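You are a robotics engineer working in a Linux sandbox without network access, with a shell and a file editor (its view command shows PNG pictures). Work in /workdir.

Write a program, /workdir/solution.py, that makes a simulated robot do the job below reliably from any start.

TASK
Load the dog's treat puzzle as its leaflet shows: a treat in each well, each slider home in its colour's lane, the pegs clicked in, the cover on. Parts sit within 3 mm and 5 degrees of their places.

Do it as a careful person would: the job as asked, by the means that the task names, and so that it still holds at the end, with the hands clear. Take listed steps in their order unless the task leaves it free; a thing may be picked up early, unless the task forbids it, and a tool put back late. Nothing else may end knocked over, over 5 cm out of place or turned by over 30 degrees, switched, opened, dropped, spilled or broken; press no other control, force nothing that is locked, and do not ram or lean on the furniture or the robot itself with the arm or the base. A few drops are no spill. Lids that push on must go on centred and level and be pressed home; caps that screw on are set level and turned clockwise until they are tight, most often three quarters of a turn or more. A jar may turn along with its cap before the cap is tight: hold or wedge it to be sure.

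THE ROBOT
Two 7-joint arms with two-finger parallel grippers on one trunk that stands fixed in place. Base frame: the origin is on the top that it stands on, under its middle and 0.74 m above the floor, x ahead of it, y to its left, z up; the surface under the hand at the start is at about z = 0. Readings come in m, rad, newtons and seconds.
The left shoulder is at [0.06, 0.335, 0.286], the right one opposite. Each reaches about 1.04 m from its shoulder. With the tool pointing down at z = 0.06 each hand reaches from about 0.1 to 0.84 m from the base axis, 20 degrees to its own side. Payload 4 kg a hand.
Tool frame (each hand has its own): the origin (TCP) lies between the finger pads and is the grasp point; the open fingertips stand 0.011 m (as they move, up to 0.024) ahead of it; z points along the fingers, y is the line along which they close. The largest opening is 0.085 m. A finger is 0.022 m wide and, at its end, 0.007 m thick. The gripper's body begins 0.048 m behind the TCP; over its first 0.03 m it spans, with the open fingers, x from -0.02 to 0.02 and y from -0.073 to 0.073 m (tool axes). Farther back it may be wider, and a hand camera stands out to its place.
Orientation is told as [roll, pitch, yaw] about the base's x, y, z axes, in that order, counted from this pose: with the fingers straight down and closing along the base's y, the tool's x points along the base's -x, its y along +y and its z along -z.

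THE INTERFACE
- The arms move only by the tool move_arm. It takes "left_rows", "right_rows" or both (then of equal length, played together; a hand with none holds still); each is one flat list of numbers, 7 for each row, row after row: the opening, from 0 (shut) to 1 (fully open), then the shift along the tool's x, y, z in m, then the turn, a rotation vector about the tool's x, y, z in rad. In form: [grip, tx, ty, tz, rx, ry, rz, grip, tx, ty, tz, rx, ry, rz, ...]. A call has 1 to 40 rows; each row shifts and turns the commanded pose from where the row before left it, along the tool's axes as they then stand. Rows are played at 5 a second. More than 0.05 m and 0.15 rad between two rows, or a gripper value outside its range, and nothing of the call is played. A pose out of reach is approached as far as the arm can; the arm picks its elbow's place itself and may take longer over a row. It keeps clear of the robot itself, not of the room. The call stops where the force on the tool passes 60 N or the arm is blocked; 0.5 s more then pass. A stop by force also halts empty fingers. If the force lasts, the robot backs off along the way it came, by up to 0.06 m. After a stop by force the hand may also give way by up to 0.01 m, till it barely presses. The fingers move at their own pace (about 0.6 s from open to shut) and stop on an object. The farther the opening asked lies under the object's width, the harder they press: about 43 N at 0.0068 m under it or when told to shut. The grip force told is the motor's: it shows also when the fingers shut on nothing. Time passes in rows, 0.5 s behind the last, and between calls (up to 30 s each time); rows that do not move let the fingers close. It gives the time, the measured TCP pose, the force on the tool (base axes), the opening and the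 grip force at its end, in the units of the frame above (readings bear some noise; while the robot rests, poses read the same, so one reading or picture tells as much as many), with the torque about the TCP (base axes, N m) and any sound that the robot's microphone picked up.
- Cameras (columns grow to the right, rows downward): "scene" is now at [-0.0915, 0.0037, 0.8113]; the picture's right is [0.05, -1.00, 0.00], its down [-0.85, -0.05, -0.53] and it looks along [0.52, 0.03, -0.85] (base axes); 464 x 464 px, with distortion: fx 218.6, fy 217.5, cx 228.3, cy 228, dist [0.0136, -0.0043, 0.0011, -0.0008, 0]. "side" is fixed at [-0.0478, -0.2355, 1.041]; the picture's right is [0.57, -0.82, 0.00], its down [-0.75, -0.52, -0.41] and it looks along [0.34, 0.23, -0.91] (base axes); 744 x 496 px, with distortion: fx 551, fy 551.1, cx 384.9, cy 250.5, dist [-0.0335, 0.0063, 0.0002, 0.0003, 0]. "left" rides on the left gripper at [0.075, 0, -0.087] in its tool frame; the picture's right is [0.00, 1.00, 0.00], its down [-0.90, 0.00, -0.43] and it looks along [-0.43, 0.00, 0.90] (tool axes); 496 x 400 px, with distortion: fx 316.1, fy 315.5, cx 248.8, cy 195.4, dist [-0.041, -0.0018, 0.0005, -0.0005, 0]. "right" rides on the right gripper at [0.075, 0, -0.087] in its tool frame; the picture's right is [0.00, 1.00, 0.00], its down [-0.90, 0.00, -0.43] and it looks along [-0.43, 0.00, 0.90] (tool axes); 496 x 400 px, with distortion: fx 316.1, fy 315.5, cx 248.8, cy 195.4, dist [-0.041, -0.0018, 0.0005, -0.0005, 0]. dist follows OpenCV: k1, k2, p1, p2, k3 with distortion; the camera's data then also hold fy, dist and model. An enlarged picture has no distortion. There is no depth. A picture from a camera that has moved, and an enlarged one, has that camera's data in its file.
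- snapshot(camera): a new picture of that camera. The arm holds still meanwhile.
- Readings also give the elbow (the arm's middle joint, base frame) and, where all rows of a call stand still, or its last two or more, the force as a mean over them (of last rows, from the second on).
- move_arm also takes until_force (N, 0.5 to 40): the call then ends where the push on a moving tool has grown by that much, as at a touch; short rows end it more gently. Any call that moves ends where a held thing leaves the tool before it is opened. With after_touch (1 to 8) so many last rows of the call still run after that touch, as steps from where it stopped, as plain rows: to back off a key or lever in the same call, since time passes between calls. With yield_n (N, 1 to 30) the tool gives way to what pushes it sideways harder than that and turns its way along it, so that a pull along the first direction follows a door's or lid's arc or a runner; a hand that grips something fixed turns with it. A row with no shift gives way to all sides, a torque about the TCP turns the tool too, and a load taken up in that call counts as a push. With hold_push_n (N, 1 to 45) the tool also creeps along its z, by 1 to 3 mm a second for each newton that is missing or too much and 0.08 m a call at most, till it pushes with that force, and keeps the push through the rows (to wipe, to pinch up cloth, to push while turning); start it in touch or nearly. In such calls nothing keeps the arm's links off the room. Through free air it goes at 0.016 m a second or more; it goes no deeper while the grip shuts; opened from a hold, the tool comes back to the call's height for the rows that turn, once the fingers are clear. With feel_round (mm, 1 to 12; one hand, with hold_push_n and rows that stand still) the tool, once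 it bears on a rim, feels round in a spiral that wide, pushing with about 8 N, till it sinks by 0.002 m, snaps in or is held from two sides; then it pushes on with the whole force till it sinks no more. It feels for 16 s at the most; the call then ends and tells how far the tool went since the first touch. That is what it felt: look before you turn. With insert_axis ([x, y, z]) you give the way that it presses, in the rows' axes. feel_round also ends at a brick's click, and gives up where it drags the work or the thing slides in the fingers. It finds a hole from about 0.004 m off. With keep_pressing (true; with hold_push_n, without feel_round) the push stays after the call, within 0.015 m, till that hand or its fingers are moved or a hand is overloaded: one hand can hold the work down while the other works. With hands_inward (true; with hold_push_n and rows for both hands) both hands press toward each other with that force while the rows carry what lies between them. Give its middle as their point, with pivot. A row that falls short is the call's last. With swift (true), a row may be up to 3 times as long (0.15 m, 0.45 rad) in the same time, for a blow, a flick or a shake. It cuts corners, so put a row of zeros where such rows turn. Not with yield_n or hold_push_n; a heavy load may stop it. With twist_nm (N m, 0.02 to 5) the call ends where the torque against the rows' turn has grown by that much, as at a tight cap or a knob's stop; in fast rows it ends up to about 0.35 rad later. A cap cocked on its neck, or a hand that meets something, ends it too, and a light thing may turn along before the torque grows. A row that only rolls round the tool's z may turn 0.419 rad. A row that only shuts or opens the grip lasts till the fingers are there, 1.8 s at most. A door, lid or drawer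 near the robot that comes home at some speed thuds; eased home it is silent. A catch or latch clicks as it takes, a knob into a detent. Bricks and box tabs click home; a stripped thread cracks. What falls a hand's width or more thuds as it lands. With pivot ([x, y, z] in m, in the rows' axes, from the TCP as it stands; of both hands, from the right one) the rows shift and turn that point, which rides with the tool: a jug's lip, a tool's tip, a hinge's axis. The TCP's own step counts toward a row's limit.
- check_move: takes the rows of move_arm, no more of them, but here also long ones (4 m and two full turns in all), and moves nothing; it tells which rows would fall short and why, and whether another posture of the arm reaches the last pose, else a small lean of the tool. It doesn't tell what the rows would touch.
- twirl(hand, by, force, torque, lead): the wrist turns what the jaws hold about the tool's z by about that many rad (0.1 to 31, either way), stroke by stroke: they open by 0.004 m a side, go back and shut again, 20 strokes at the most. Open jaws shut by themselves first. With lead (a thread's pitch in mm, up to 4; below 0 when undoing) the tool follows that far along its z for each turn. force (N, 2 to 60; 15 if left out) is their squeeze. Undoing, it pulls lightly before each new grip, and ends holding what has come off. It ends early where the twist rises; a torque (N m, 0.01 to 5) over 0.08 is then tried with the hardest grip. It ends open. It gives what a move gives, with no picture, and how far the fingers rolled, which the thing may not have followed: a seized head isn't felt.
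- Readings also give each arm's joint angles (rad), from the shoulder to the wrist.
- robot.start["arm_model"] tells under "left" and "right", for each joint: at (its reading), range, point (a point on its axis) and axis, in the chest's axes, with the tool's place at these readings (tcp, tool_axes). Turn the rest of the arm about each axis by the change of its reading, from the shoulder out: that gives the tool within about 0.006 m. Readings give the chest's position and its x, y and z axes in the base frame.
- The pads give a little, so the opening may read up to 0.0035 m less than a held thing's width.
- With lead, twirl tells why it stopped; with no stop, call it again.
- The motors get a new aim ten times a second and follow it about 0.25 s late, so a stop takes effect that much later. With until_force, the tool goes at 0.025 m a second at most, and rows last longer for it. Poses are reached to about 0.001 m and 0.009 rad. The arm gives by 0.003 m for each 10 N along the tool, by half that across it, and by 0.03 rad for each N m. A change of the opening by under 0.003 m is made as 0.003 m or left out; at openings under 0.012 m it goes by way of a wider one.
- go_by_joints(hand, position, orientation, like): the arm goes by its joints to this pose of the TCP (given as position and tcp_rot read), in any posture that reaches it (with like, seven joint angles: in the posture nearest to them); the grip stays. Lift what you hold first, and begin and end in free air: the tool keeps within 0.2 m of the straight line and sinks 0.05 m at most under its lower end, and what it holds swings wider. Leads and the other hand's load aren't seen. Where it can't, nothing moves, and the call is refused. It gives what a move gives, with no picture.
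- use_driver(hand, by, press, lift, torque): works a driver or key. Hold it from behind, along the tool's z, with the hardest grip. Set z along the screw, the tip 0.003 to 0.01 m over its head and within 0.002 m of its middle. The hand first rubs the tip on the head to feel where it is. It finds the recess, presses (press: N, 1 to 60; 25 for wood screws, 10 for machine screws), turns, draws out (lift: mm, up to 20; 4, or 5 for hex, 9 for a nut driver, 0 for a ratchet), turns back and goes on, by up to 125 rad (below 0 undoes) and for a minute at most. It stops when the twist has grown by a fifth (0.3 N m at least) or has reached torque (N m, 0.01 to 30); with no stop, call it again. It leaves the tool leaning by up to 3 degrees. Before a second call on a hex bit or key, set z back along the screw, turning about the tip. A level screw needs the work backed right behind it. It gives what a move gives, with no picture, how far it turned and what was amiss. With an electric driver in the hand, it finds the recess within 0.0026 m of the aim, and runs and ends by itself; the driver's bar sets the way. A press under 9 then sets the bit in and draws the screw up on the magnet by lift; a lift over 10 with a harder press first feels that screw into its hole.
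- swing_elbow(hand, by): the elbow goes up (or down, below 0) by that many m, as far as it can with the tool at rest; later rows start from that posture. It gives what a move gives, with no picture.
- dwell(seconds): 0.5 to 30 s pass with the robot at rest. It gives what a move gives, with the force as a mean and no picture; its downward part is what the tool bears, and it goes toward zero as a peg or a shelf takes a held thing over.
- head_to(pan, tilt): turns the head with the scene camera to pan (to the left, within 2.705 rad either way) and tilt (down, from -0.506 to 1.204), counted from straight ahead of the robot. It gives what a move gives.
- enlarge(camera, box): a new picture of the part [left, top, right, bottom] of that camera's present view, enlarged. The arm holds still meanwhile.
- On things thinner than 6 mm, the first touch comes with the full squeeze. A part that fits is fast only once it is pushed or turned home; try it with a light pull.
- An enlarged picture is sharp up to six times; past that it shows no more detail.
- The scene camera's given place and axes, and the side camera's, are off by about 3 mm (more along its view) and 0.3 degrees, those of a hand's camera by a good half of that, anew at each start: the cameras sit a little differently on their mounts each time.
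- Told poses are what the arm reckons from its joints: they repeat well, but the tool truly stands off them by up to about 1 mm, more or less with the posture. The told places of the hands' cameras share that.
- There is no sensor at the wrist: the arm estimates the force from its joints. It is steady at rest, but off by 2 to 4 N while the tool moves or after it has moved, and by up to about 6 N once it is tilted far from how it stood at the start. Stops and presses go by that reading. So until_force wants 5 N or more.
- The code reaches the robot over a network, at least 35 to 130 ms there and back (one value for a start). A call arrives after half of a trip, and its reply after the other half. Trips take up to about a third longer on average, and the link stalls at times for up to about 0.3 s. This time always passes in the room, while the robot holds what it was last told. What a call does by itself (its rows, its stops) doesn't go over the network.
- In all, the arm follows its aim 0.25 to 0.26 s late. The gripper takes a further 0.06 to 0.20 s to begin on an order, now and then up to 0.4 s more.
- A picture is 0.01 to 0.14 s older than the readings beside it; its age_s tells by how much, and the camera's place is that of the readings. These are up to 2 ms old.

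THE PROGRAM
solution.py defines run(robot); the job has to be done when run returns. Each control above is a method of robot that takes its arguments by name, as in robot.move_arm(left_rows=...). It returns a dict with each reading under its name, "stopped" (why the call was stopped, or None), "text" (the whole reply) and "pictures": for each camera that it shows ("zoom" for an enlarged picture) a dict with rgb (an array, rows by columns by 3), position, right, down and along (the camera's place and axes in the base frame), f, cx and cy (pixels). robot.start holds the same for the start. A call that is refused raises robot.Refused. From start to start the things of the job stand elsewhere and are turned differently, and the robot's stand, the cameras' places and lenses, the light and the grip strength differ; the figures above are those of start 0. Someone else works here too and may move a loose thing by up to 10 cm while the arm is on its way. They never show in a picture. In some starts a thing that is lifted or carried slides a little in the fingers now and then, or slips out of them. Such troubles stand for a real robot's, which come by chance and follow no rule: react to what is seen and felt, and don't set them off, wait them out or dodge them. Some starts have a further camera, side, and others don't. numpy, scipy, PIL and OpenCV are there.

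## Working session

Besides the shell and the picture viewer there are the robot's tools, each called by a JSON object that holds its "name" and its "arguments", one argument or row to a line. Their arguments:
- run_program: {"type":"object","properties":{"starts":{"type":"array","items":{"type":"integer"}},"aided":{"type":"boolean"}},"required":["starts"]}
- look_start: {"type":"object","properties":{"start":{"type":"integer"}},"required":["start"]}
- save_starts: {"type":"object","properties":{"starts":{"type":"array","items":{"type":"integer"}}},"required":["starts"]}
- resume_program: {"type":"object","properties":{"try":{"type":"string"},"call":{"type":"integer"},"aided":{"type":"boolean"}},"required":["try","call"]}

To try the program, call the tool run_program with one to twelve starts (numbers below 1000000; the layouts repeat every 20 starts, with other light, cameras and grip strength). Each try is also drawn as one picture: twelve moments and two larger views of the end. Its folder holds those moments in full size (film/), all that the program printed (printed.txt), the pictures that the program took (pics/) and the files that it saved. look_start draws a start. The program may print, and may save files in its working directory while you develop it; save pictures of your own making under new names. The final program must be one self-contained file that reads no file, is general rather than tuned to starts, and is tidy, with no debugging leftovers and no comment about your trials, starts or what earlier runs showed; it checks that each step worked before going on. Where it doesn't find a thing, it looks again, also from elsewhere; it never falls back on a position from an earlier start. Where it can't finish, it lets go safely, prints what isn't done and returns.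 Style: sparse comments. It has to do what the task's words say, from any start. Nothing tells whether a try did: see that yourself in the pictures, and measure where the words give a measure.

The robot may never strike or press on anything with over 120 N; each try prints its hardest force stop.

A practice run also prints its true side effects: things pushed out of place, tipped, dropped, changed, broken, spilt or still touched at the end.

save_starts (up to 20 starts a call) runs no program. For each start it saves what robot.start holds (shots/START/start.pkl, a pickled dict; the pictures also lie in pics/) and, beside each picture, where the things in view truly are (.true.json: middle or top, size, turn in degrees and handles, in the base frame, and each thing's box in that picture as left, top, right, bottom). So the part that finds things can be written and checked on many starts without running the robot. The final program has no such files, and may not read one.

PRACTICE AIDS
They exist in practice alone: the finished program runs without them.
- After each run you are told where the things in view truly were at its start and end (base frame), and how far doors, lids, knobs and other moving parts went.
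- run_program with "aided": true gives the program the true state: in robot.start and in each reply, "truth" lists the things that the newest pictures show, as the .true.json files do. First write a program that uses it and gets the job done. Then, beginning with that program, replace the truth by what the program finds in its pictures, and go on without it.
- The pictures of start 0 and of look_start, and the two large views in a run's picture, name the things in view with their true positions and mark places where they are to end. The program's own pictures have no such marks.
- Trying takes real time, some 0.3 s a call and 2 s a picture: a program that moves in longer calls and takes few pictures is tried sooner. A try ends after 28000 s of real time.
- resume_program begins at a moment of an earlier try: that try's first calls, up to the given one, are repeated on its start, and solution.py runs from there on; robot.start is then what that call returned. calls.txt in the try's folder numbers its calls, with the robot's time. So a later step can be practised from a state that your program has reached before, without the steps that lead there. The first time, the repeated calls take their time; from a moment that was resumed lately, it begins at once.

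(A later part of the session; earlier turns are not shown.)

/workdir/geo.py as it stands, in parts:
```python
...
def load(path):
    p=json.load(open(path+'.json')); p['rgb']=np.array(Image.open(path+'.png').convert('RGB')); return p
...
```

View /workdir/pics/m1.png

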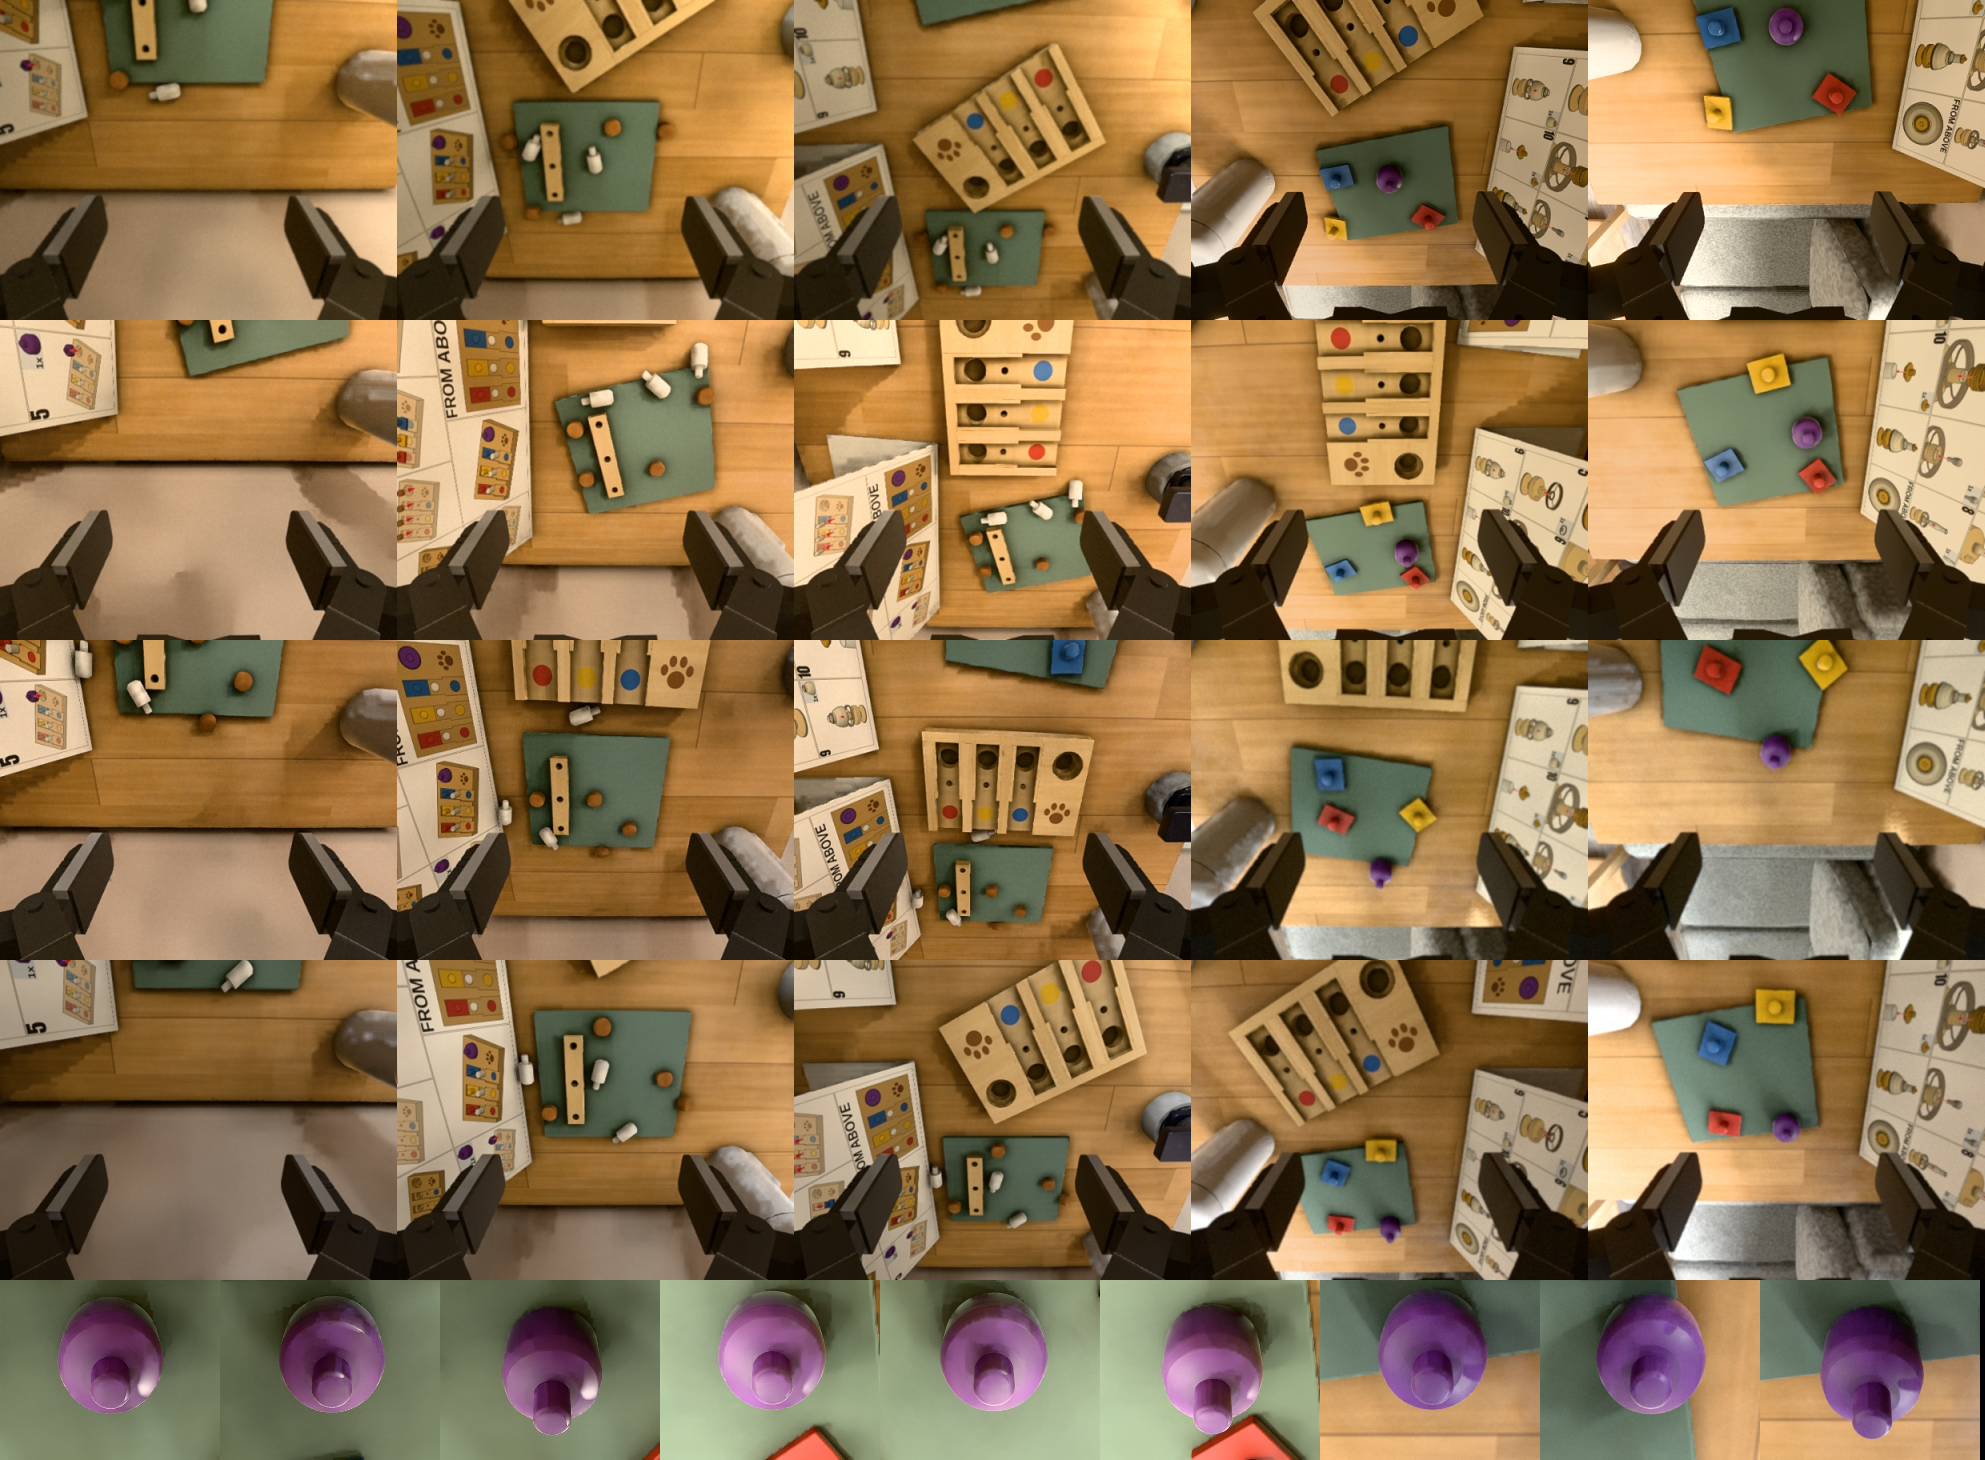

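```bash
cd /workdir && ls && cat kin0.py && cat geo.py
```

```text
all.txt
ba.pkl
ba.py
geo.py
kin0.py
lib0.py
mont.py
pics
runs
shape.py
shots
solution.py
start0
import numpy as np, cv2, pickle, time
from scipy.spatial.transform import Rotation as Rot
DOWN=np.diag([-1.,1.,-1.])
def rot_of(rpy): return Rot.from_euler('xyz',rpy).as_matrix()@DOWN
def rpy_of(R): return Rot.from_matrix(R@DOWN).as_euler('xyz')
def rv(v): return Rot.from_rotvec(v).as_matrix()
class Arm:
    def __init__(s,robot,name):
        s.r=robot; s.n=name; s.g=1.0; s.take(robot.start)
        m=robot.start['arm_model'][name]; s.sg=1 if name=='left' else -1
        s.ax=np.array(m['axis']); s.ax/=np.linalg.norm(s.ax,axis=1)[:,None]; s.pt=np.array(m['point'])+robot.start['chest position']; s.at=np.array(m['at'])
        s.tcp=np.array(m['tcp'])+robot.start['chest position']; s.tR=np.array(m['tool_axes']).T
    def take(s,o):
        s.p=np.array(o[s.n+'_position']); s.R=rot_of(o[s.n+'_tcp_rot']); s.q=np.array(o[s.n+'_joint angles']); s.o=o
    def fk(s,q):
        R=np.eye(3);t=np.zeros(3)
        for S,p in zip(Rot.from_rotvec(s.ax*(q-s.at)[:,None]).as_matrix(),s.pt):
            t=t+R@(p-S@p); R=R@S
        return R@s.tcp+t,R@s.tR
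    def ik(s,p,R):
        W=np.array(p)-0.3095*R[:,2]-[0.06,s.sg*0.33,0.2858]
        az=np.arctan2(W[1],W[0]); d=np.linalg.norm(W); a,b=0.4208,0.3144
        q4=np.arccos((d*d-a*a-b*b)/(2*a*b)); q2=np.arccos(W[2]/d)-np.arctan2(b*np.sin(q4),a+b*np.cos(q4))
        M=(rv([0,0,az])@rv([0,q2+q4,0])).T@R@np.diag([-1.,-1,1])
        q6=np.arctan2(M[0,2],M[2,2]); q5=0
        if abs(M[1,2])>1e-3:
            q5=np.arctan(M[1,2]/M[0,2]); q6=np.arctan2(M[0,2]*np.cos(q5)+M[1,2]*np.sin(q5),M[2,2])
        N=(rv([0,0,q5])@rv([0,q6,0])).T@M
        return np.array([-s.sg*az,q2,0,q4,s.sg*q5,q6,s.sg*np.arctan2(N[1,0],N[0,0])])
    def play(s,poses,**k):
        rows=[];p,R=s.p,s.R
        for p1,R1 in poses:
            rows+=[s.g,*(R.T@(p1-p)),*Rot.from_matrix(R.T@R1).as_rotvec()]; p,R=p1,R1
        o=s.r.move_arm(**{s.n+'_rows':[float(x) for x in rows]},**k); s.take(o); return o
    def rep(s,tag,p,q,t0,c0):
        print(tag,s.n,'err',np.round((s.p-p)*1000,1),'dq',np.round(s.q-q,2),'q',np.round(q,2),'t',round(s.o['clock']-c0,1),s.o['stopped'] or '')
    def cart(s,p,R):
        q=s.ik(p,R); q0=s.ik(s.p,s.R); n=int(min(40,max(4,np.abs(q-q0).max()/0.08))); c0=s.o['clock']
        ps=[s.fk(q0+(q-q0)*(i+1)/n) for i in range(n)]; ps[-1]=(np.array(p),R)
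        s.play(ps); s.rep('cart',p,q,0,c0)
    def joint(s,p,R):
        q=s.ik(p,R); c0=s.o['clock']
        try: s.take(s.r.go_by_joints(hand=s.n,position=[float(x) for x in p],orientation=[float(x) for x in rpy_of(R)],like=[float(x) for x in q]))
        except s.r.Refused as e: print('refused',e)
        s.rep('joint',p,q,0,c0)
import numpy as np, cv2, pickle, json
from PIL import Image
from scipy.spatial.transform import Rotation as Rot
class View:
    def __init__(s,p):
        s.rgb=p['rgb']; s.p=np.array(p['position'],float)
        M=np.array([p['right'],p['down'],p['along']],float).T
        u,_,vt=np.linalg.svd(M); s.R=u@vt
        s.f=np.array([p['f'],p.get('fy',p['f'])]); s.c=np.array([p['cx'],p['cy']]); s.d=np.array(p.get('dist',np.zeros(5)),float)
    def project(s,X):
        q=(X-s.p)@s.R; x=q[...,0]/q[...,2]; y=q[...,1]/q[...,2]; r=x*x+y*y; k1,k2,p1,p2,k3=s.d
        g=1+r*(k1+r*(k2+r*k3))
        return np.stack([x*g+2*p1*x*y+p2*(r+2*x*x),y*g+p1*(r+2*y*y)+2*p2*x*y],-1)*s.f+s.c
def load(path):
    p=json.load(open(path+'.json')); p['rgb']=np.array(Image.open(path+'.png').convert('RGB')); return p
def rz(a): return Rot.from_euler('z',a).as_matrix()
```

```bash
cd /workdir && cat ba.py && cat shape.py && sed -n '/^def run/,$p' solution.py && head -60 all.txt
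```

```text
from geo import *
from scipy.optimize import least_squares
from scipy.ndimage import map_coordinates
L=pickle.load(open('runs/004_start0/log.pkl','rb'))
views=[View(l['pic']) for l in L[:12]]+[View(load('runs/003_start0/pics/'+n)) for n in ('021_zoom','022_zoom','020_left','018_left')]
D=dict(x0=-93,pitch=62,zf=25,doty=-54,dotr=14,holey=1,holer=5.2,welly=44.5,wellr=16.2,cx=93,cy=44.5,cr=24,lip=18,wall=23,lipy=-22.5,endy=72.5,
 px=93,py=-56,pa=12,pb=11,t1x=17.5,t1y=-43,t2x=7,t2y=-32,ta=5,tb=7,zs=26,wr2=16.2,zb=6,zb2=6)
names=list(D)
def model(d):
    P=[];T=[];K=[]
    def ell(x,y,z,a,b,n,k):
        t=np.arange(n)*2*np.pi/n
        P.append(np.c_[x+a*np.cos(t),y+b*np.sin(t),t*0+z]); T.append(np.c_[-a*np.sin(t),b*np.cos(t),t*0]); K.extend([k]*n)
    def line(a,b,n,k):
        a=np.array(a,float);b=np.array(b,float);t=(np.arange(n)+.5)/n*.9+.05
        P.append(np.c_[a+np.outer(t,b-a),t*0+38]); T.append(np.tile([*(b-a),0],(n,1))); K.extend([k]*n)
    for i in range(3):
        x=d['x0']+i*d['pitch']
        ell(x,d['doty'],d['zf'],d['dotr'],d['dotr'],32,'dot'); ell(x,d['holey'],d['zf'],d['holer'],d['holer'],20,'hole'); ell(x,d['welly'],d['zf'],d['wellr'],d['wellr'],32,'well')
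        ell(x,d['welly'],d['zb'],d['wellr'],d['wellr'],32,'bottom')
        for s in (-1,1):
            line((x+s*d['lip'],d['lipy']),(x+s*d['lip'],d['endy']),12,'lip'); line((x+s*d['wall'],-87.5),(x+s*d['wall'],d['lipy']),8,'wall')
            line((x+s*(d['lip']+1),d['lipy']),(x+s*(d['wall']-1),d['lipy']),2,'lipend')
        line((x-16,d['endy']),(x+16,d['endy']),6,'end')
    ell(d['cx'],d['cy'],38,d['cr'],d['cr'],40,'recess'); ell(d['cx'],d['cy'],d['zs'],d['wr2'],d['wr2'],32,'well2')
    ell(d['px'],d['py'],38,d['pa'],d['pb'],30,'paw')
    for s in (-1,1):
        for k in '12': ell(d['px']+s*d['t'+k+'x'],d['t'+k+'y'],38,d['ta'],d['tb'],14,'paw')
    line((-130,87.5),(130,87.5),20,'out'); line((-130,-87.5),(-130,87.5),16,'out'); line((130,-87.5),(130,87.5),16,'out'); line((56,-87.5),(130,-87.5),10,'out')
    T=np.vstack(T); return np.vstack(P)/1000,T/np.linalg.norm(T,axis=1)[:,None],np.array(K)
def unpack(x):
    d=dict(zip(names,x[:len(names)])); r=x[len(names):]
    return d,r[:4],r[4:10],r[10:].reshape(-1,6)
import copy
def cam(v,he,e):
    w=copy.copy(v); w.p=v.p+v.R@he[:3]/1000+e[:3]/1000; w.R=Rot.from_rotvec(e[3:]/1000).as_matrix()@v.R@Rot.from_rotvec(he[3:]/1000).as_matrix(); return w
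x=np.r_[[D[n] for n in names],255,-7,0,np.radians(-173.3)*1000,np.zeros(6),np.zeros(6*len(views))].astype(float)
x0=x.copy()
labs=[cv2.GaussianBlur(np.log(v.rgb.astype(np.float32)+12),(0,0),0.7) for v in views]
for it,(wmm,kinds) in enumerate([(6,'dot paw'),(3,'dot paw hole'),(2,'dot paw hole recess'),(1.5,None),(1.5,None),(1,None),(0.8,None)]):
    d,pose,he,es=unpack(x); P,T,K=model(d); R=rz(pose[3]/1000); t=pose[:3]/1000
    obs=[]
    for v,e,lab in zip(views,es,labs):
        w=cam(v,he,e); X=P@R.T+t; uv=w.project(X); tt=w.project(X+1e-3*T@R.T)-uv; sc=np.linalg.norm(tt,axis=1); n=np.c_[tt[:,1],-tt[:,0]]/sc[:,None]
        c=(w.p-t)@R; top=P+(c-P)*((0.038-P[:,2])/(c[2]-P[:,2]))[:,None]; fl=P+(c-P)*((d['zf']/1000-P[:,2])/(c[2]-P[:,2]))[:,None]
        xl=(np.round((P[:,0]*1000-d['x0'])/62)*62+d['x0'])/1000
        ok=(P[:,2]>0.037)|((abs(top[:,0]-xl)<np.where(top[:,1]>-0.024,0.017,0.022))&(top[:,1]<0.071))|(K=='well2')
        ok&=(K!='bottom')|(np.hypot(fl[:,0]-xl,fl[:,1]-d['welly']/1000)<0.014)
        if kinds: ok&=np.isin(K,kinds.split())
        H,W=lab.shape[:2]; ok&=(uv[:,0]>8)&(uv[:,0]<W-8)&(uv[:,1]>8)&(uv[:,1]<H-8)
        i=np.where(ok)[0]; m=max(2,wmm*np.median(sc)); s=np.arange(-m-1,m+1.01,0.25)
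        q=uv[i,None]+s[None,:,None]*n[i,None]
        pr=np.stack([map_coordinates(lab[...,k],[q[...,1],q[...,0]],order=1) for k in range(3)],-1)
        g=np.linalg.norm(pr[:,8:]-pr[:,:-8],axis=-1); j=g.argmax(1); good=(g.max(1)>0.12)&(j>0)&(j<g.shape[1]-1)
        obs.append((i[good],(uv[i]+s[4:-4][j][:,None]*n[i])[good],n[i][good],np.median(sc)))
    def res(x):
        d,pose,he,es=unpack(x); P,_,_=model(d); X=P@rz(pose[3]/1000).T+pose[:3]/1000
        r=[np.sum((cam(v,he,e).project(X[i])-q)*n,1)/sc/0.15 for v,e,(i,q,n,sc) in zip(views,es,obs)]
        return np.concatenate(r+[(x[:len(names)]-x0[:len(names)])/(0.3 if it<1 else 2),he/3,(es/[.3,.3,.3,.5,.5,.5]).ravel()*2,[pose[2]*5]])
    x=least_squares(res,x,loss='soft_l1' if it<4 else 'cauchy',max_nfev=12).x
d,pose,he,es=unpack(x)
print({k:round(float(v),2) for k,v in d.items()}); print(pose,np.degrees(pose[3]/1000),he.round(2)); print(es.round(2))
r=res(x); Ks=np.concatenate([K[o[0]] for o in obs]); r=r[:len(Ks)]*.15
print({k:(int((Ks==k).sum()),round(float(np.median(abs(r[Ks==k]))),3)) for k in set(Ks)})
pickle.dump((d,pose,he,es),open('ba.pkl','wb'))
ims=[]
for k in (6,9):
    w=cam(views[k],he,es[k]); im=cv2.resize(views[k].rgb,None,fx=2,fy=2,interpolation=cv2.INTER_CUBIC)
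    for u in w.project(model(d)[0]@rz(pose[3]/1000).T+pose[:3]/1000): cv2.circle(im,tuple(np.round(u*2+.5).astype(int)),1,(0,255,255),-1)
    ims.append(im)
Image.fromarray(np.hstack([i[:780] for i in ims])).save('pics/m1.png')
from geo import *
from scipy.optimize import least_squares
from scipy.ndimage import map_coordinates
import copy
L=pickle.load(open('runs/004_start0/log.pkl','rb'))
def rev(*prof,n=64):
    t=np.arange(n)*2*np.pi/n
    return np.vstack([np.c_[r*np.cos(t),r*np.sin(t),t*0+z] for r,z in prof])/1000
def slab(a,b,z0,z1,c):
    return np.array([[sx*(a-c*(k!=0)),sy*(b-c*(k!=1)),z+sz*c*(k!=2)] for sx in (-1,1) for sy in (-1,1) for z,sz in ((z0,1),(z1,-1)) for k in range(3)])/1000
def contour(pieces,v,R,t,step=4):
    H=[];out=[]
    for P in pieces:
        uv=v.project(P@R.T+t).astype(np.float32); h=cv2.convexHull(uv,returnPoints=False)[:,0]; H.append((h,uv[h]))
    for k,(h,uv) in enumerate(H):
        e=np.roll(uv,-1,0)-uv; l=np.linalg.norm(e,axis=1); c=np.r_[0,np.cumsum(l)]; s=np.arange(0.1,c[-1],step); i=np.searchsorted(c,s)-1; f=(s-c[i])/l[i]
        q=uv[i]+f[:,None]*e[i]; n=np.c_[e[i,1],-e[i,0]]/l[i,None]
        ok=np.array([all(cv2.pointPolygonTest(H[j][1],tuple(map(float,x)),True)<-2 for j in range(len(H)) if j!=k) for x in q])
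        out.append((k,h[i][ok],np.roll(h,-1)[i][ok],f[ok],q[ok],n[ok]))
    return out
def fit(build,D,views,R0,t0,flat,name,feat):
    names=list(D); x0=np.r_[[D[n] for n in names],np.zeros(3),np.zeros(2*len(views))].astype(float); x=x0.copy()
    def un(x,k):
        r=x[len(names):]; w=r[:3]/100*([0,0,1] if flat else 1)
        return build(**dict(zip(names,x[:len(names)]))),Rot.from_rotvec(w).as_matrix()@R0,t0+np.r_[r[3+2*k:5+2*k],0]/1000
    for m in (50,40,30,20,12,8,5,4,4):
        obs=[]
        for k,v in enumerate(views):
            P,R,t=un(x,k); F=cv2.GaussianBlur(feat(v.rgb.astype(np.float32)+8),(0,0),1.)
            for j,a,b,f,q,n in contour(P,v,R,t):
                if not len(q): continue
                s=np.arange(-m-2,m+2.01,0.25); g=q[:,None]+s[None,:,None]*n[:,None]; pr=map_coordinates(F,[g[...,1],g[...,0]],order=1,mode='nearest')
                d=pr[:,:-16]-pr[:,16:]; i=d.argmax(1); obs.append((k,j,a,b,f,q+s[8:-8][i][:,None]*n,n))
        def res(x):
            r=[]
            for k,j,a,b,f,q,n in obs:
                P,R,t=un(x,k); X=P[j][a]*(1-f[:,None])+P[j][b]*f[:,None]; r.append(np.sum((views[k].project(X@R.T+t)-q)*n,1))
            return np.concatenate(r+[(x-x0)[:len(names)]*(30 if m>15 else 0.5)])
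        x=least_squares(res,x,loss='cauchy',f_scale=max(0.7,m/5),max_nfev=10).x
    print(name,{n:round(float(a),2) for n,a in zip(names,x)},x[len(names):].round(2),np.median(abs(res(x))).round(2))
    ims=[]
    for k,v in enumerate(views):
        im=v.rgb.copy(); P,R,t=un(x,k)
        for c in contour(P,v,R,t):
            for u in c[4]: im[int(np.clip(round(u[1]),0,im.shape[0]-1)),int(np.clip(round(u[0]),0,495))]=(0,255,255)
        ims.append(im[:394])
    return ims
V=lambda *k:[View(l['pic']) for l in (L[i] for i in k)]
ims=[]
ims+=fit(lambda r,rs,top,sh,c1,c1r,c2,cs,csr,bot:[rev((r-c2,sh),(r,sh+c2),(r,top-c1),(r-c1r,top)),rev((rs-csr,bot),(rs,bot+cs),(rs,sh+1))],dict(r=11,rs=4.8,top=24,sh=-10,c1=3,c1r=3,c2=1,cs=1,csr=1,bot=-24),V(12,15),rz(np.radians(142))@Rot.from_euler('y',np.pi/2).as_matrix(),np.array([0.292,0.298,0.021]),True,'peg',lambda i:np.log(i[...,0]*i[...,2]/i[...,1]**1.2))
ims+=fit(lambda r,h,c,cr:[rev((r-cr,-8),(r,-8+c),(r,h-c),(r-cr,h))],dict(r=13,h=8,c=2,cr=2),V(13,16),np.eye(3),np.array([0.283,0.387,0.018]),True,'treat',lambda i:np.log(i[...,0]/i[...,1]))
ims+=fit(lambda a,b,th,c,r,ck:[slab(a,b,-15,-15+th,c),rev((r,-9),(r,15-ck),(r-ck,15))],dict(a=22.5,b=28,th=7,c=1,r=9,ck=2),V(18,20),rz(np.radians(84)),np.array([0.282,-0.238,0.025]),True,'slider',lambda i:np.log(i[...,0]/i[...,2]))
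Image.fromarray(np.vstack([np.hstack(ims[:3]),np.hstack(ims[3:])])).save('pics/m1.png')
def run(robot):
    L=Arm(robot,'left'); Rr=Arm(robot,'right'); LOG=[]
    Y=lambda d: rot_of([0,0,np.radians(d)])
    def shot(A,tag,box=None):
        o=robot.snapshot(camera=A.n) if box is None else robot.enlarge(camera=A.n,box=box)
        LOG.append(dict(tag=tag,arm=A.n,pic=list(o['pictures'].values())[0],p=A.p,R=A.R,qs=(L.q,Rr.q),w=A.o[A.n+'_width']))
    A0=[L,Rr]
    for A in A0: A.rep=lambda *a:None
    for A in (Rr,L):
        A.play([(A.p+(np.array([A.p[0]-0.02,A.p[1],0.35])-A.p)*k/3,A.R) for k in (1,2,3)])
    for A in (Rr,L):
        q=A.ik([0.35,A.sg*0.33,0.34],Y(180)); q[6]=np.clip(A.q[6],-2.4,2.4); A.joint(*A.fk(q))
    Rr.joint([0.33,-0.405,0.33],Y(-90)); 
    L.joint([0.33,0.345,0.33],Y(90)); shot(L,'survey'); shot(Rr,'survey')
    Rr.joint([0.33,-0.155,0.33],Y(-90)); shot(Rr,'survey'); Rr.joint([0.33,-0.405,0.33],Y(-90))
    for y in (0.095,-0.125): L.joint([0.33,y,0.33],Y(90)); shot(L,'survey')
    T=robot.start['truth']
    c=np.array([t['centre'] for t in T if t['name']=='treat puzzle'][0])
    for d in (90,190,290): L.joint([c[0],c[1],0.19],Y(d)); shot(L,'puzzle')
    L.joint([0.33,0.345,0.33],Y(90))
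    cov=[t for t in T if t['name']=='round cover']
    if cov and cov[0]['tilt']==0 and cov[0]['centre'][0]<0.38 and np.hypot(cov[0]['centre'][0]-0.06,cov[0]['centre'][1]+0.33)>0.26:
        c=np.array(cov[0]['centre'])
        Rr.joint([c[0],c[1],0.11],Y(-90)); shot(Rr,'cover',[168,130,328,260])
        Rr.joint([c[0],c[1],0.11],Y(180)); shot(Rr,'cover',[168,130,328,260])
        Rr.joint([c[0],c[1]+0.06,0.09],Y(-90)); shot(Rr,'cover',[168,220,328,350])
    pickle.dump(dict(log=LOG,truth=T,start={k:v for k,v in robot.start.items() if k!='pictures'}),open('log.pkl','wb'))
--- 0 ['left', 'right', 'scene', 'side']
[0.4148, 0.1999, 0.3066] [0.4291, -0.1655, 0.3459] [-0.0001, -0.0002, 0.2858] [0.054, 1.018] [-0.0915  0.0037  0.8113] 218.6 316.1
   blue slider [0.167, -0.283, 0.023] [0.045, 0.056, 0.03] -4.0 22 [0.0, 0.045] 
   locking peg [0.251, 0.181, 0.021] [0.022, 0.022, 0.048] 168.0 90 [0.01, 0.032] 
   locking peg [0.292, 0.296, 0.021] [0.022, 0.022, 0.048] -8.0 90 [0.01, 0.032] 
   locking peg [0.413, 0.358, 0.019] [0.022, 0.022, 0.048] 29.0 116 [-0.005, 0.042] 
   oil lamp leaflet [0.569, -0.25, 0.133] [0.42, 0.193, 0.265] -90.0 0 [0.0, 0.265] 
   red slider [0.278, -0.35, 0.025] [0.045, 0.056, 0.03] 2.0 0 [0.01, 0.04] 
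   round cover [0.407, -0.369, 0.031] [0.047, 0.047, 0.049] 86.0 20 [-0.004, 0.065] 
   round dog treat [0.165, 0.202, 0.011] [0.026, 0.026, 0.016] 143.0 20 [-0.003, 0.025] 
   round dog treat [0.208, 0.397, 0.008] [0.026, 0.026, 0.016] 21.0 0 [0.0, 0.016] 
   round dog treat [0.284, 0.385, 0.018] [0.026, 0.026, 0.016] 30.0 0 [0.01, 0.026] 
   round dog treat [0.367, 0.163, 0.013] [0.026, 0.026, 0.016] 6.0 90 [-0.003, 0.029] 
   slider board [0.3, -0.251, 0.005] [0.22, 0.24, 0.01] -96.0 0 [0.0, 0.01] 
   treat board [0.292, 0.282, 0.012] [0.22, 0.24, 0.024] -85.0 0 [0.0, 0.024] 
   treat puzzle [0.255, -0.007, 0.019] [0.26, 0.175, 0.038] -173.0 0 [0.0, 0.038] 
   treat puzzle leaflet [0.554, 0.256, 0.133] [0.42, 0.193, 0.265] -90.0 0 [0.0, 0.265] 
   yellow slider [0.282, -0.239, 0.025] [0.045, 0.056, 0.03] 84.0 0 [0.01, 0.04] 
--- 1 ['left', 'right', 'scene', 'side']
[0.4963, 0.221, 0.2601] [0.4306, -0.1619, 0.2682] [0.0, 0.0, 0.286] [-0.236, 1.201] [-0.1056 -0.0131  0.8   ] 182.9 316.1
   blue slider [0.232, -0.315, 0.025] [0.045, 0.056, 0.03] 102.0 0 [0.01, 0.04] 
   locking peg [0.332, 0.213, 0.021] [0.022, 0.022, 0.048] -170.0 90 [0.006, 0.037] 
   locking peg [0.383, 0.351, 0.011] [0.022, 0.022, 0.048] 103.0 90 [-0.004, 0.026] 
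   locking peg [0.437, 0.19, 0.021] [0.022, 0.022, 0.048] -28.0 90 [0.008, 0.034] 
   oil lamp leaflet [0.619, -0.3, 0.133] [0.42, 0.193, 0.265] -90.0 0 [0.0, 0.265] 
   red slider [0.408, -0.412, 0.025] [0.045, 0.056, 0.03] 58.0 0 [0.01, 0.04] 
   round cover [0.33, -0.314, 0.035] [0.047, 0.047, 0.049] -57.0 0 [0.01, 0.059] 
   round dog treat [0.212, 0.164, 0.008] [0.026, 0.026, 0.016] 13.0 0 [0.0, 0.016] 
   round dog treat [0.302, 0.156, 0.018] [0.026, 0.026, 0.016] -12.0 0 [0.01, 0.026] 
   round dog treat [0.451, 0.33, 0.018] [0.026, 0.026, 0.016] -37.0 0 [0.01, 0.026] 
   round dog treat [0.479, 0.183, 0.011] [0.026, 0.026, 0.016] -12.0 20 [-0.001, 0.024] 
   slider board [0.335, -0.348, 0.005] [0.22, 0.24, 0.01] -79.0 0 [0.0, 0.01] 
   treat board [0.345, 0.225, 0.012] [0.22, 0.24, 0.024] -90.0 0 [0.0, 0.024] 
   treat puzzle [0.302, -0.048, 0.019] [0.26, 0.175, 0.038] 33.0 0 [0.0, 0.038] 
   treat puzzle leaflet [0.616, 0.183, 0.133] [0.42, 0.193, 0.265] -89.0 0 [0.0, 0.265] 
   yellow slider [0.214, -0.443, 0.021] [0.045, 0.056, 0.03] -2.0 14 [0.0, 0.043] 
--- 2 ['left', 'right', 'scene', 'side']
[0.5372, 0.0822, 0.2885] [0.4328, -0.4592, 0.3487] [-0.0001, 0.0001, 0.2859] [-0.447, 1.075] [-0.1016 -0.028   0.8075] 187.2 316.1
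   blue slider [0.22, -0.503, 0.025] [0.045, 0.056, 0.03] -64.0 0 [0.01, 0.04] 
   locking peg [0.183, 0.025, 0.019] [0.022, 0.022, 0.048] -37.0 119 [-0.006, 0.044] 
   locking peg [0.245, 0.057, 0.021] [0.022, 0.022, 0.048] 52.0 90 [0.008, 0.034] 
   locking peg [0.331, 0.08, 0.021] [0.022, 0.022, 0.048] 100.0 90 [0.008, 0.034] 
   oil lamp leaflet [0.569, -0.4, 0.133] [0.42, 0.193, 0.265] -90.0 0 [0.0, 0.265] 
   red slider [0.383, -0.526, 0.025] [0.045, 0.056, 0.03] 39.0 0 [0.01, 0.04] 
   round cover [0.361, -0.443, 0.035] [0.047, 0.047, 0.049] -111.0 0 [0.01, 0.059] 
   round dog treat [0.166, 0.074, 0.018] [0.026, 0.026, 0.016] 37.0 0 [0.01, 0.026] 
   round dog treat [0.228, 0.196, 0.018] [0.026, 0.026, 0.016] 75.0 0 [0.01, 0.026] 
   round dog treat [0.349, 0.217, 0.018] [0.026, 0.026, 0.016] 108.0 0 [0.01, 0.026] 
   round dog treat [0.366, 0.128, 0.018] [0.026, 0.026, 0.016] -152.0 0 [0.01, 0.026] 
   slider board [0.294, -0.461, 0.005] [0.22, 0.24, 0.01] -79.0 0 [0.0, 0.01] 
   treat board [0.255, 0.162, 0.012] [0.22, 0.24, 0.024] -76.0 0 [0.0, 0.024] 
   treat puzzle [0.315, -0.15, 0.019] [0.26, 0.175, 0.038] -90.0 0 [0.0, 0.038] 
   treat puzzle leaflet [0.541, 0.138, 0.133] [0.42, 0.193, 0.265] -95.0 0 [0.0, 0.265] 
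   yellow slider [0.303, -0.355, 0.025] [0.045, 0.056, 0.03] -76.0 0 [0.01, 0.04] 
--- 3 ['left', 'right', 'scene', 'side']
[0.4393, 0.3203, 0.2707] [0.4449, -0.1159, 0.3039] [0.0002, -0.0001, 0.2858] [0.063, 1.035] [-0.0926  0.0043  0.8102] 222.0 316.1
   blue slider [0.458, -0.293, 0.021] [0.045, 0.056, 0.03] 154.0 14 [0.0, 0.043] 
   locking peg [0.204, 0.383, 0.011] [0.022, 0.022, 0.048] 158.0 90 [-0.004, 0.026] 
   locking peg [0.371, 0.188, 0.011] [0.022, 0.022, 0.048] 139.0 90 [-0.004, 0.027] 
   locking peg [0.48, 0.298, 0.013] [0.022, 0.022, 0.048] 46.0 96 [-0.005, 0.031] 
```

View /workdir/start0/pics/000_side.png

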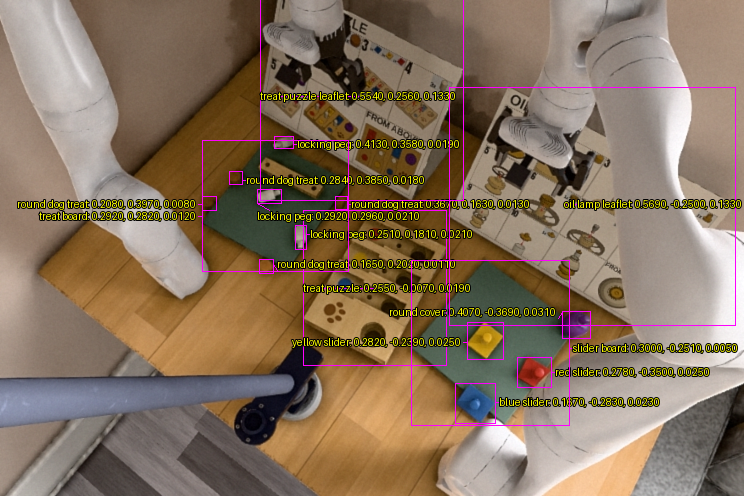

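```bash
cd /workdir && python3 - <<'E'
import pickle
import numpy as np
for s in range(20):
    st=pickle.load(open(f'shots/{s}/start.pkl','rb'))
    import json
    T=json.load(open(f'shots/{s}/pics/000_scene.true.json'))
    if s==0: print(type(T), (T if isinstance(T,list) else T[list(T)[0]]) if 0 else '')
    T=T if isinstance(T,list) else T.get('things',T)
    print(s, ' '.join(f"{t['name'].split()[-1][:3]}({t['centre'][0]*1000:.0f},{t['centre'][1]*1000:.0f}|{t.get('tilt',0):.0f})" for t in T if 'leaflet' not in t['name'] and 'board' not in t['name'] and 'puzzle' not in t['name']), [ (t['centre'][:2],t['yaw']) for t in T if t['name']=='treat puzzle'])
E
```

```text
<class 'dict'> 
0 tre(165,202|20) tre(208,397|0) tre(367,163|90) tre(284,385|0) sli(278,-350|0) sli(282,-239|0) sli(167,-283|22) cov(407,-369|20) peg(251,181|90) peg(292,296|90) peg(413,358|116) [([0.255, -0.007], -173.0)]
1 tre(302,156|0) tre(479,183|20) tre(212,164|0) tre(451,330|0) sli(408,-412|0) sli(214,-443|14) sli(232,-315|0) cov(330,-314|0) peg(383,351|90) peg(332,213|90) peg(437,190|90) [([0.302, -0.048], 33.0)]
2 tre(366,128|0) tre(228,196|0) tre(166,74|0) tre(349,217|0) sli(383,-526|0) sli(303,-355|0) sli(220,-503|0) cov(361,-443|0) peg(331,80|90) peg(245,57|90) peg(183,25|119) [([0.315, -0.15], -90.0)]
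3 tre(330,416|0) tre(210,216|90) tre(408,202|0) tre(247,324|0) sli(224,-254|0) sli(359,-353|24) sli(458,-293|14) cov(324,-152|0) peg(204,383|90) peg(371,188|90) peg(480,298|96) [([0.318, 0.046], 174.0)]
4 tre(242,370|0) tre(188,269|0) tre(305,446|33) tre(304,368|0) sli(227,-284|0) sli(323,-241|0) sli(233,-165|0) cov(382,-98|21) peg(156,404|90) peg(259,232|90) peg(439,349|90) [([0.272, 0.072], 19.0)]
5 tre(456,382|0) tre(320,255|0) tre(456,267|0) tre(341,359|0) sli(311,-231|0) sli(208,-344|12) sli(364,-398|16) cov(208,-268|18) peg(288,389|89) peg(454,317|90) peg(281,311|90) [([0.309, -0.004], 15.0)]
6 tre(435,217|0) tre(270,278|0) tre(320,338|31) tre(334,217|0) sli(229,-320|0) sli(381,-311|0) sli(227,-232|0) cov(311,-444|21) peg(419,300|90) peg(349,74|90) peg(499,248|90) [([0.312, -0.032], 177.0)]
7 tre(237,386|0) tre(311,320|0) tre(336,247|0) tre(284,411|0) sli(327,-250|0) sli(244,-351|13) sli(397,-333|0) cov(402,-155|0) peg(339,386|90) peg(443,355|90) peg(364,334|90) [([0.397, 0.037], -89.0)]
8 tre(247,281|0) tre(311,362|0) tre(182,205|0) tre(255,398|0) sli(222,-403|18) sli(398,-232|0) sli(184,-237|19) cov(326,-375|0) peg(200,378|90) peg(307,148|90) peg(400,183|90) [([0.32, -0.009], -93.0)]
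9 tre(436,426|0) tre(331,360|0) tre(334,434|0) tre(402,211|34) sli(247,-227|0) sli(255,-340|16) sli(443,-239|21) cov(464,-159|21) peg(325,272|90) peg(268,270|90) [([0.314, 0.052], -171.0)]
10 tre(407,204|0) tre(172,189|46) tre(215,142|0) tre(317,62|0) sli(219,-538|0) sli(312,-344|0) sli(220,-398|0) cov(330,-541|0) peg(275,245|90) peg(321,136|90) peg(441,129|90) [([0.249, -0.142], 28.0)]
11 tre(242,457|90) tre(304,419|0) tre(150,438|90) tre(195,272|0) sli(418,-330|14) sli(393,-193|0) sli(227,-208|0) cov(258,-332|0) peg(211,329|90) peg(336,226|90) peg(377,286|90) [([0.241, 0.062], 6.0)]
12 tre(283,225|0) tre(428,276|0) tre(197,371|0) tre(268,444|42) sli(160,-339|16) sli(413,-164|17) sli(247,-177|0) cov(327,-283|0) peg(455,387|90) peg(212,218|89) peg(265,305|90) [([0.282, 0.047], -97.0)]
13 tre(228,195|0) tre(394,129|0) tre(352,291|0) tre(460,282|38) sli(232,-367|0) sli(321,-253|0) sli(436,-247|13) cov(374,-391|0) peg(436,196|90) peg(464,122|91) peg(307,136|90) [([0.311, -0.057], 1.0)]
14 tre(223,178|0) tre(223,128|0) tre(244,241|0) tre(343,43|0) sli(336,-413|0) sli(476,-492|16) sli(228,-475|0) cov(455,-401|21) peg(363,136|90) peg(430,108|90) peg(465,239|90) [([0.304, -0.143], 92.0)]
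15 tre(358,295|0) tre(449,397|46) tre(260,186|0) tre(353,238|0) sli(316,-300|0) sli(215,-247|14) sli(463,-363|14) cov(465,-243|0) peg(231,376|91) peg(465,252|119) peg(305,379|91) [([0.315, -0.005], -24.0)]
16 tre(363,333|0) tre(476,273|0) tre(467,133|36) tre(368,212|0) sli(303,-331|0) sli(399,-274|0) sli(365,-427|14) cov(249,-249|0) peg(289,255|90) peg(365,169|90) peg(251,157|90) [([0.301, -0.045], 178.0)]
17 tre(187,331|0) tre(262,388|0) tre(426,399|20) tre(396,319|0) sli(270,-379|0) sli(428,-366|14) sli(162,-339|13) cov(430,-250|20) peg(194,387|90) peg(213,245|90) peg(318,317|90) [([0.28, -0.001], -31.0)]
18 tre(207,317|0) tre(425,265|90) tre(389,365|0) tre(172,218|0) sli(387,-392|15) sli(240,-384|0) sli(365,-207|0) cov(370,-291|0) peg(312,191|90) peg(234,188|91) peg(291,382|90) [([0.269, 0.0], -99.0)]
19 tre(249,363|0) tre(306,260|0) tre(343,379|0) tre(284,420|0) sli(272,-256|0) sli(367,-193|0) sli(391,-298|0) cov(274,-359|24) peg(170,209|90) peg(178,424|90) peg(400,448|97) [([0.313, 0.055], -89.0)]
```

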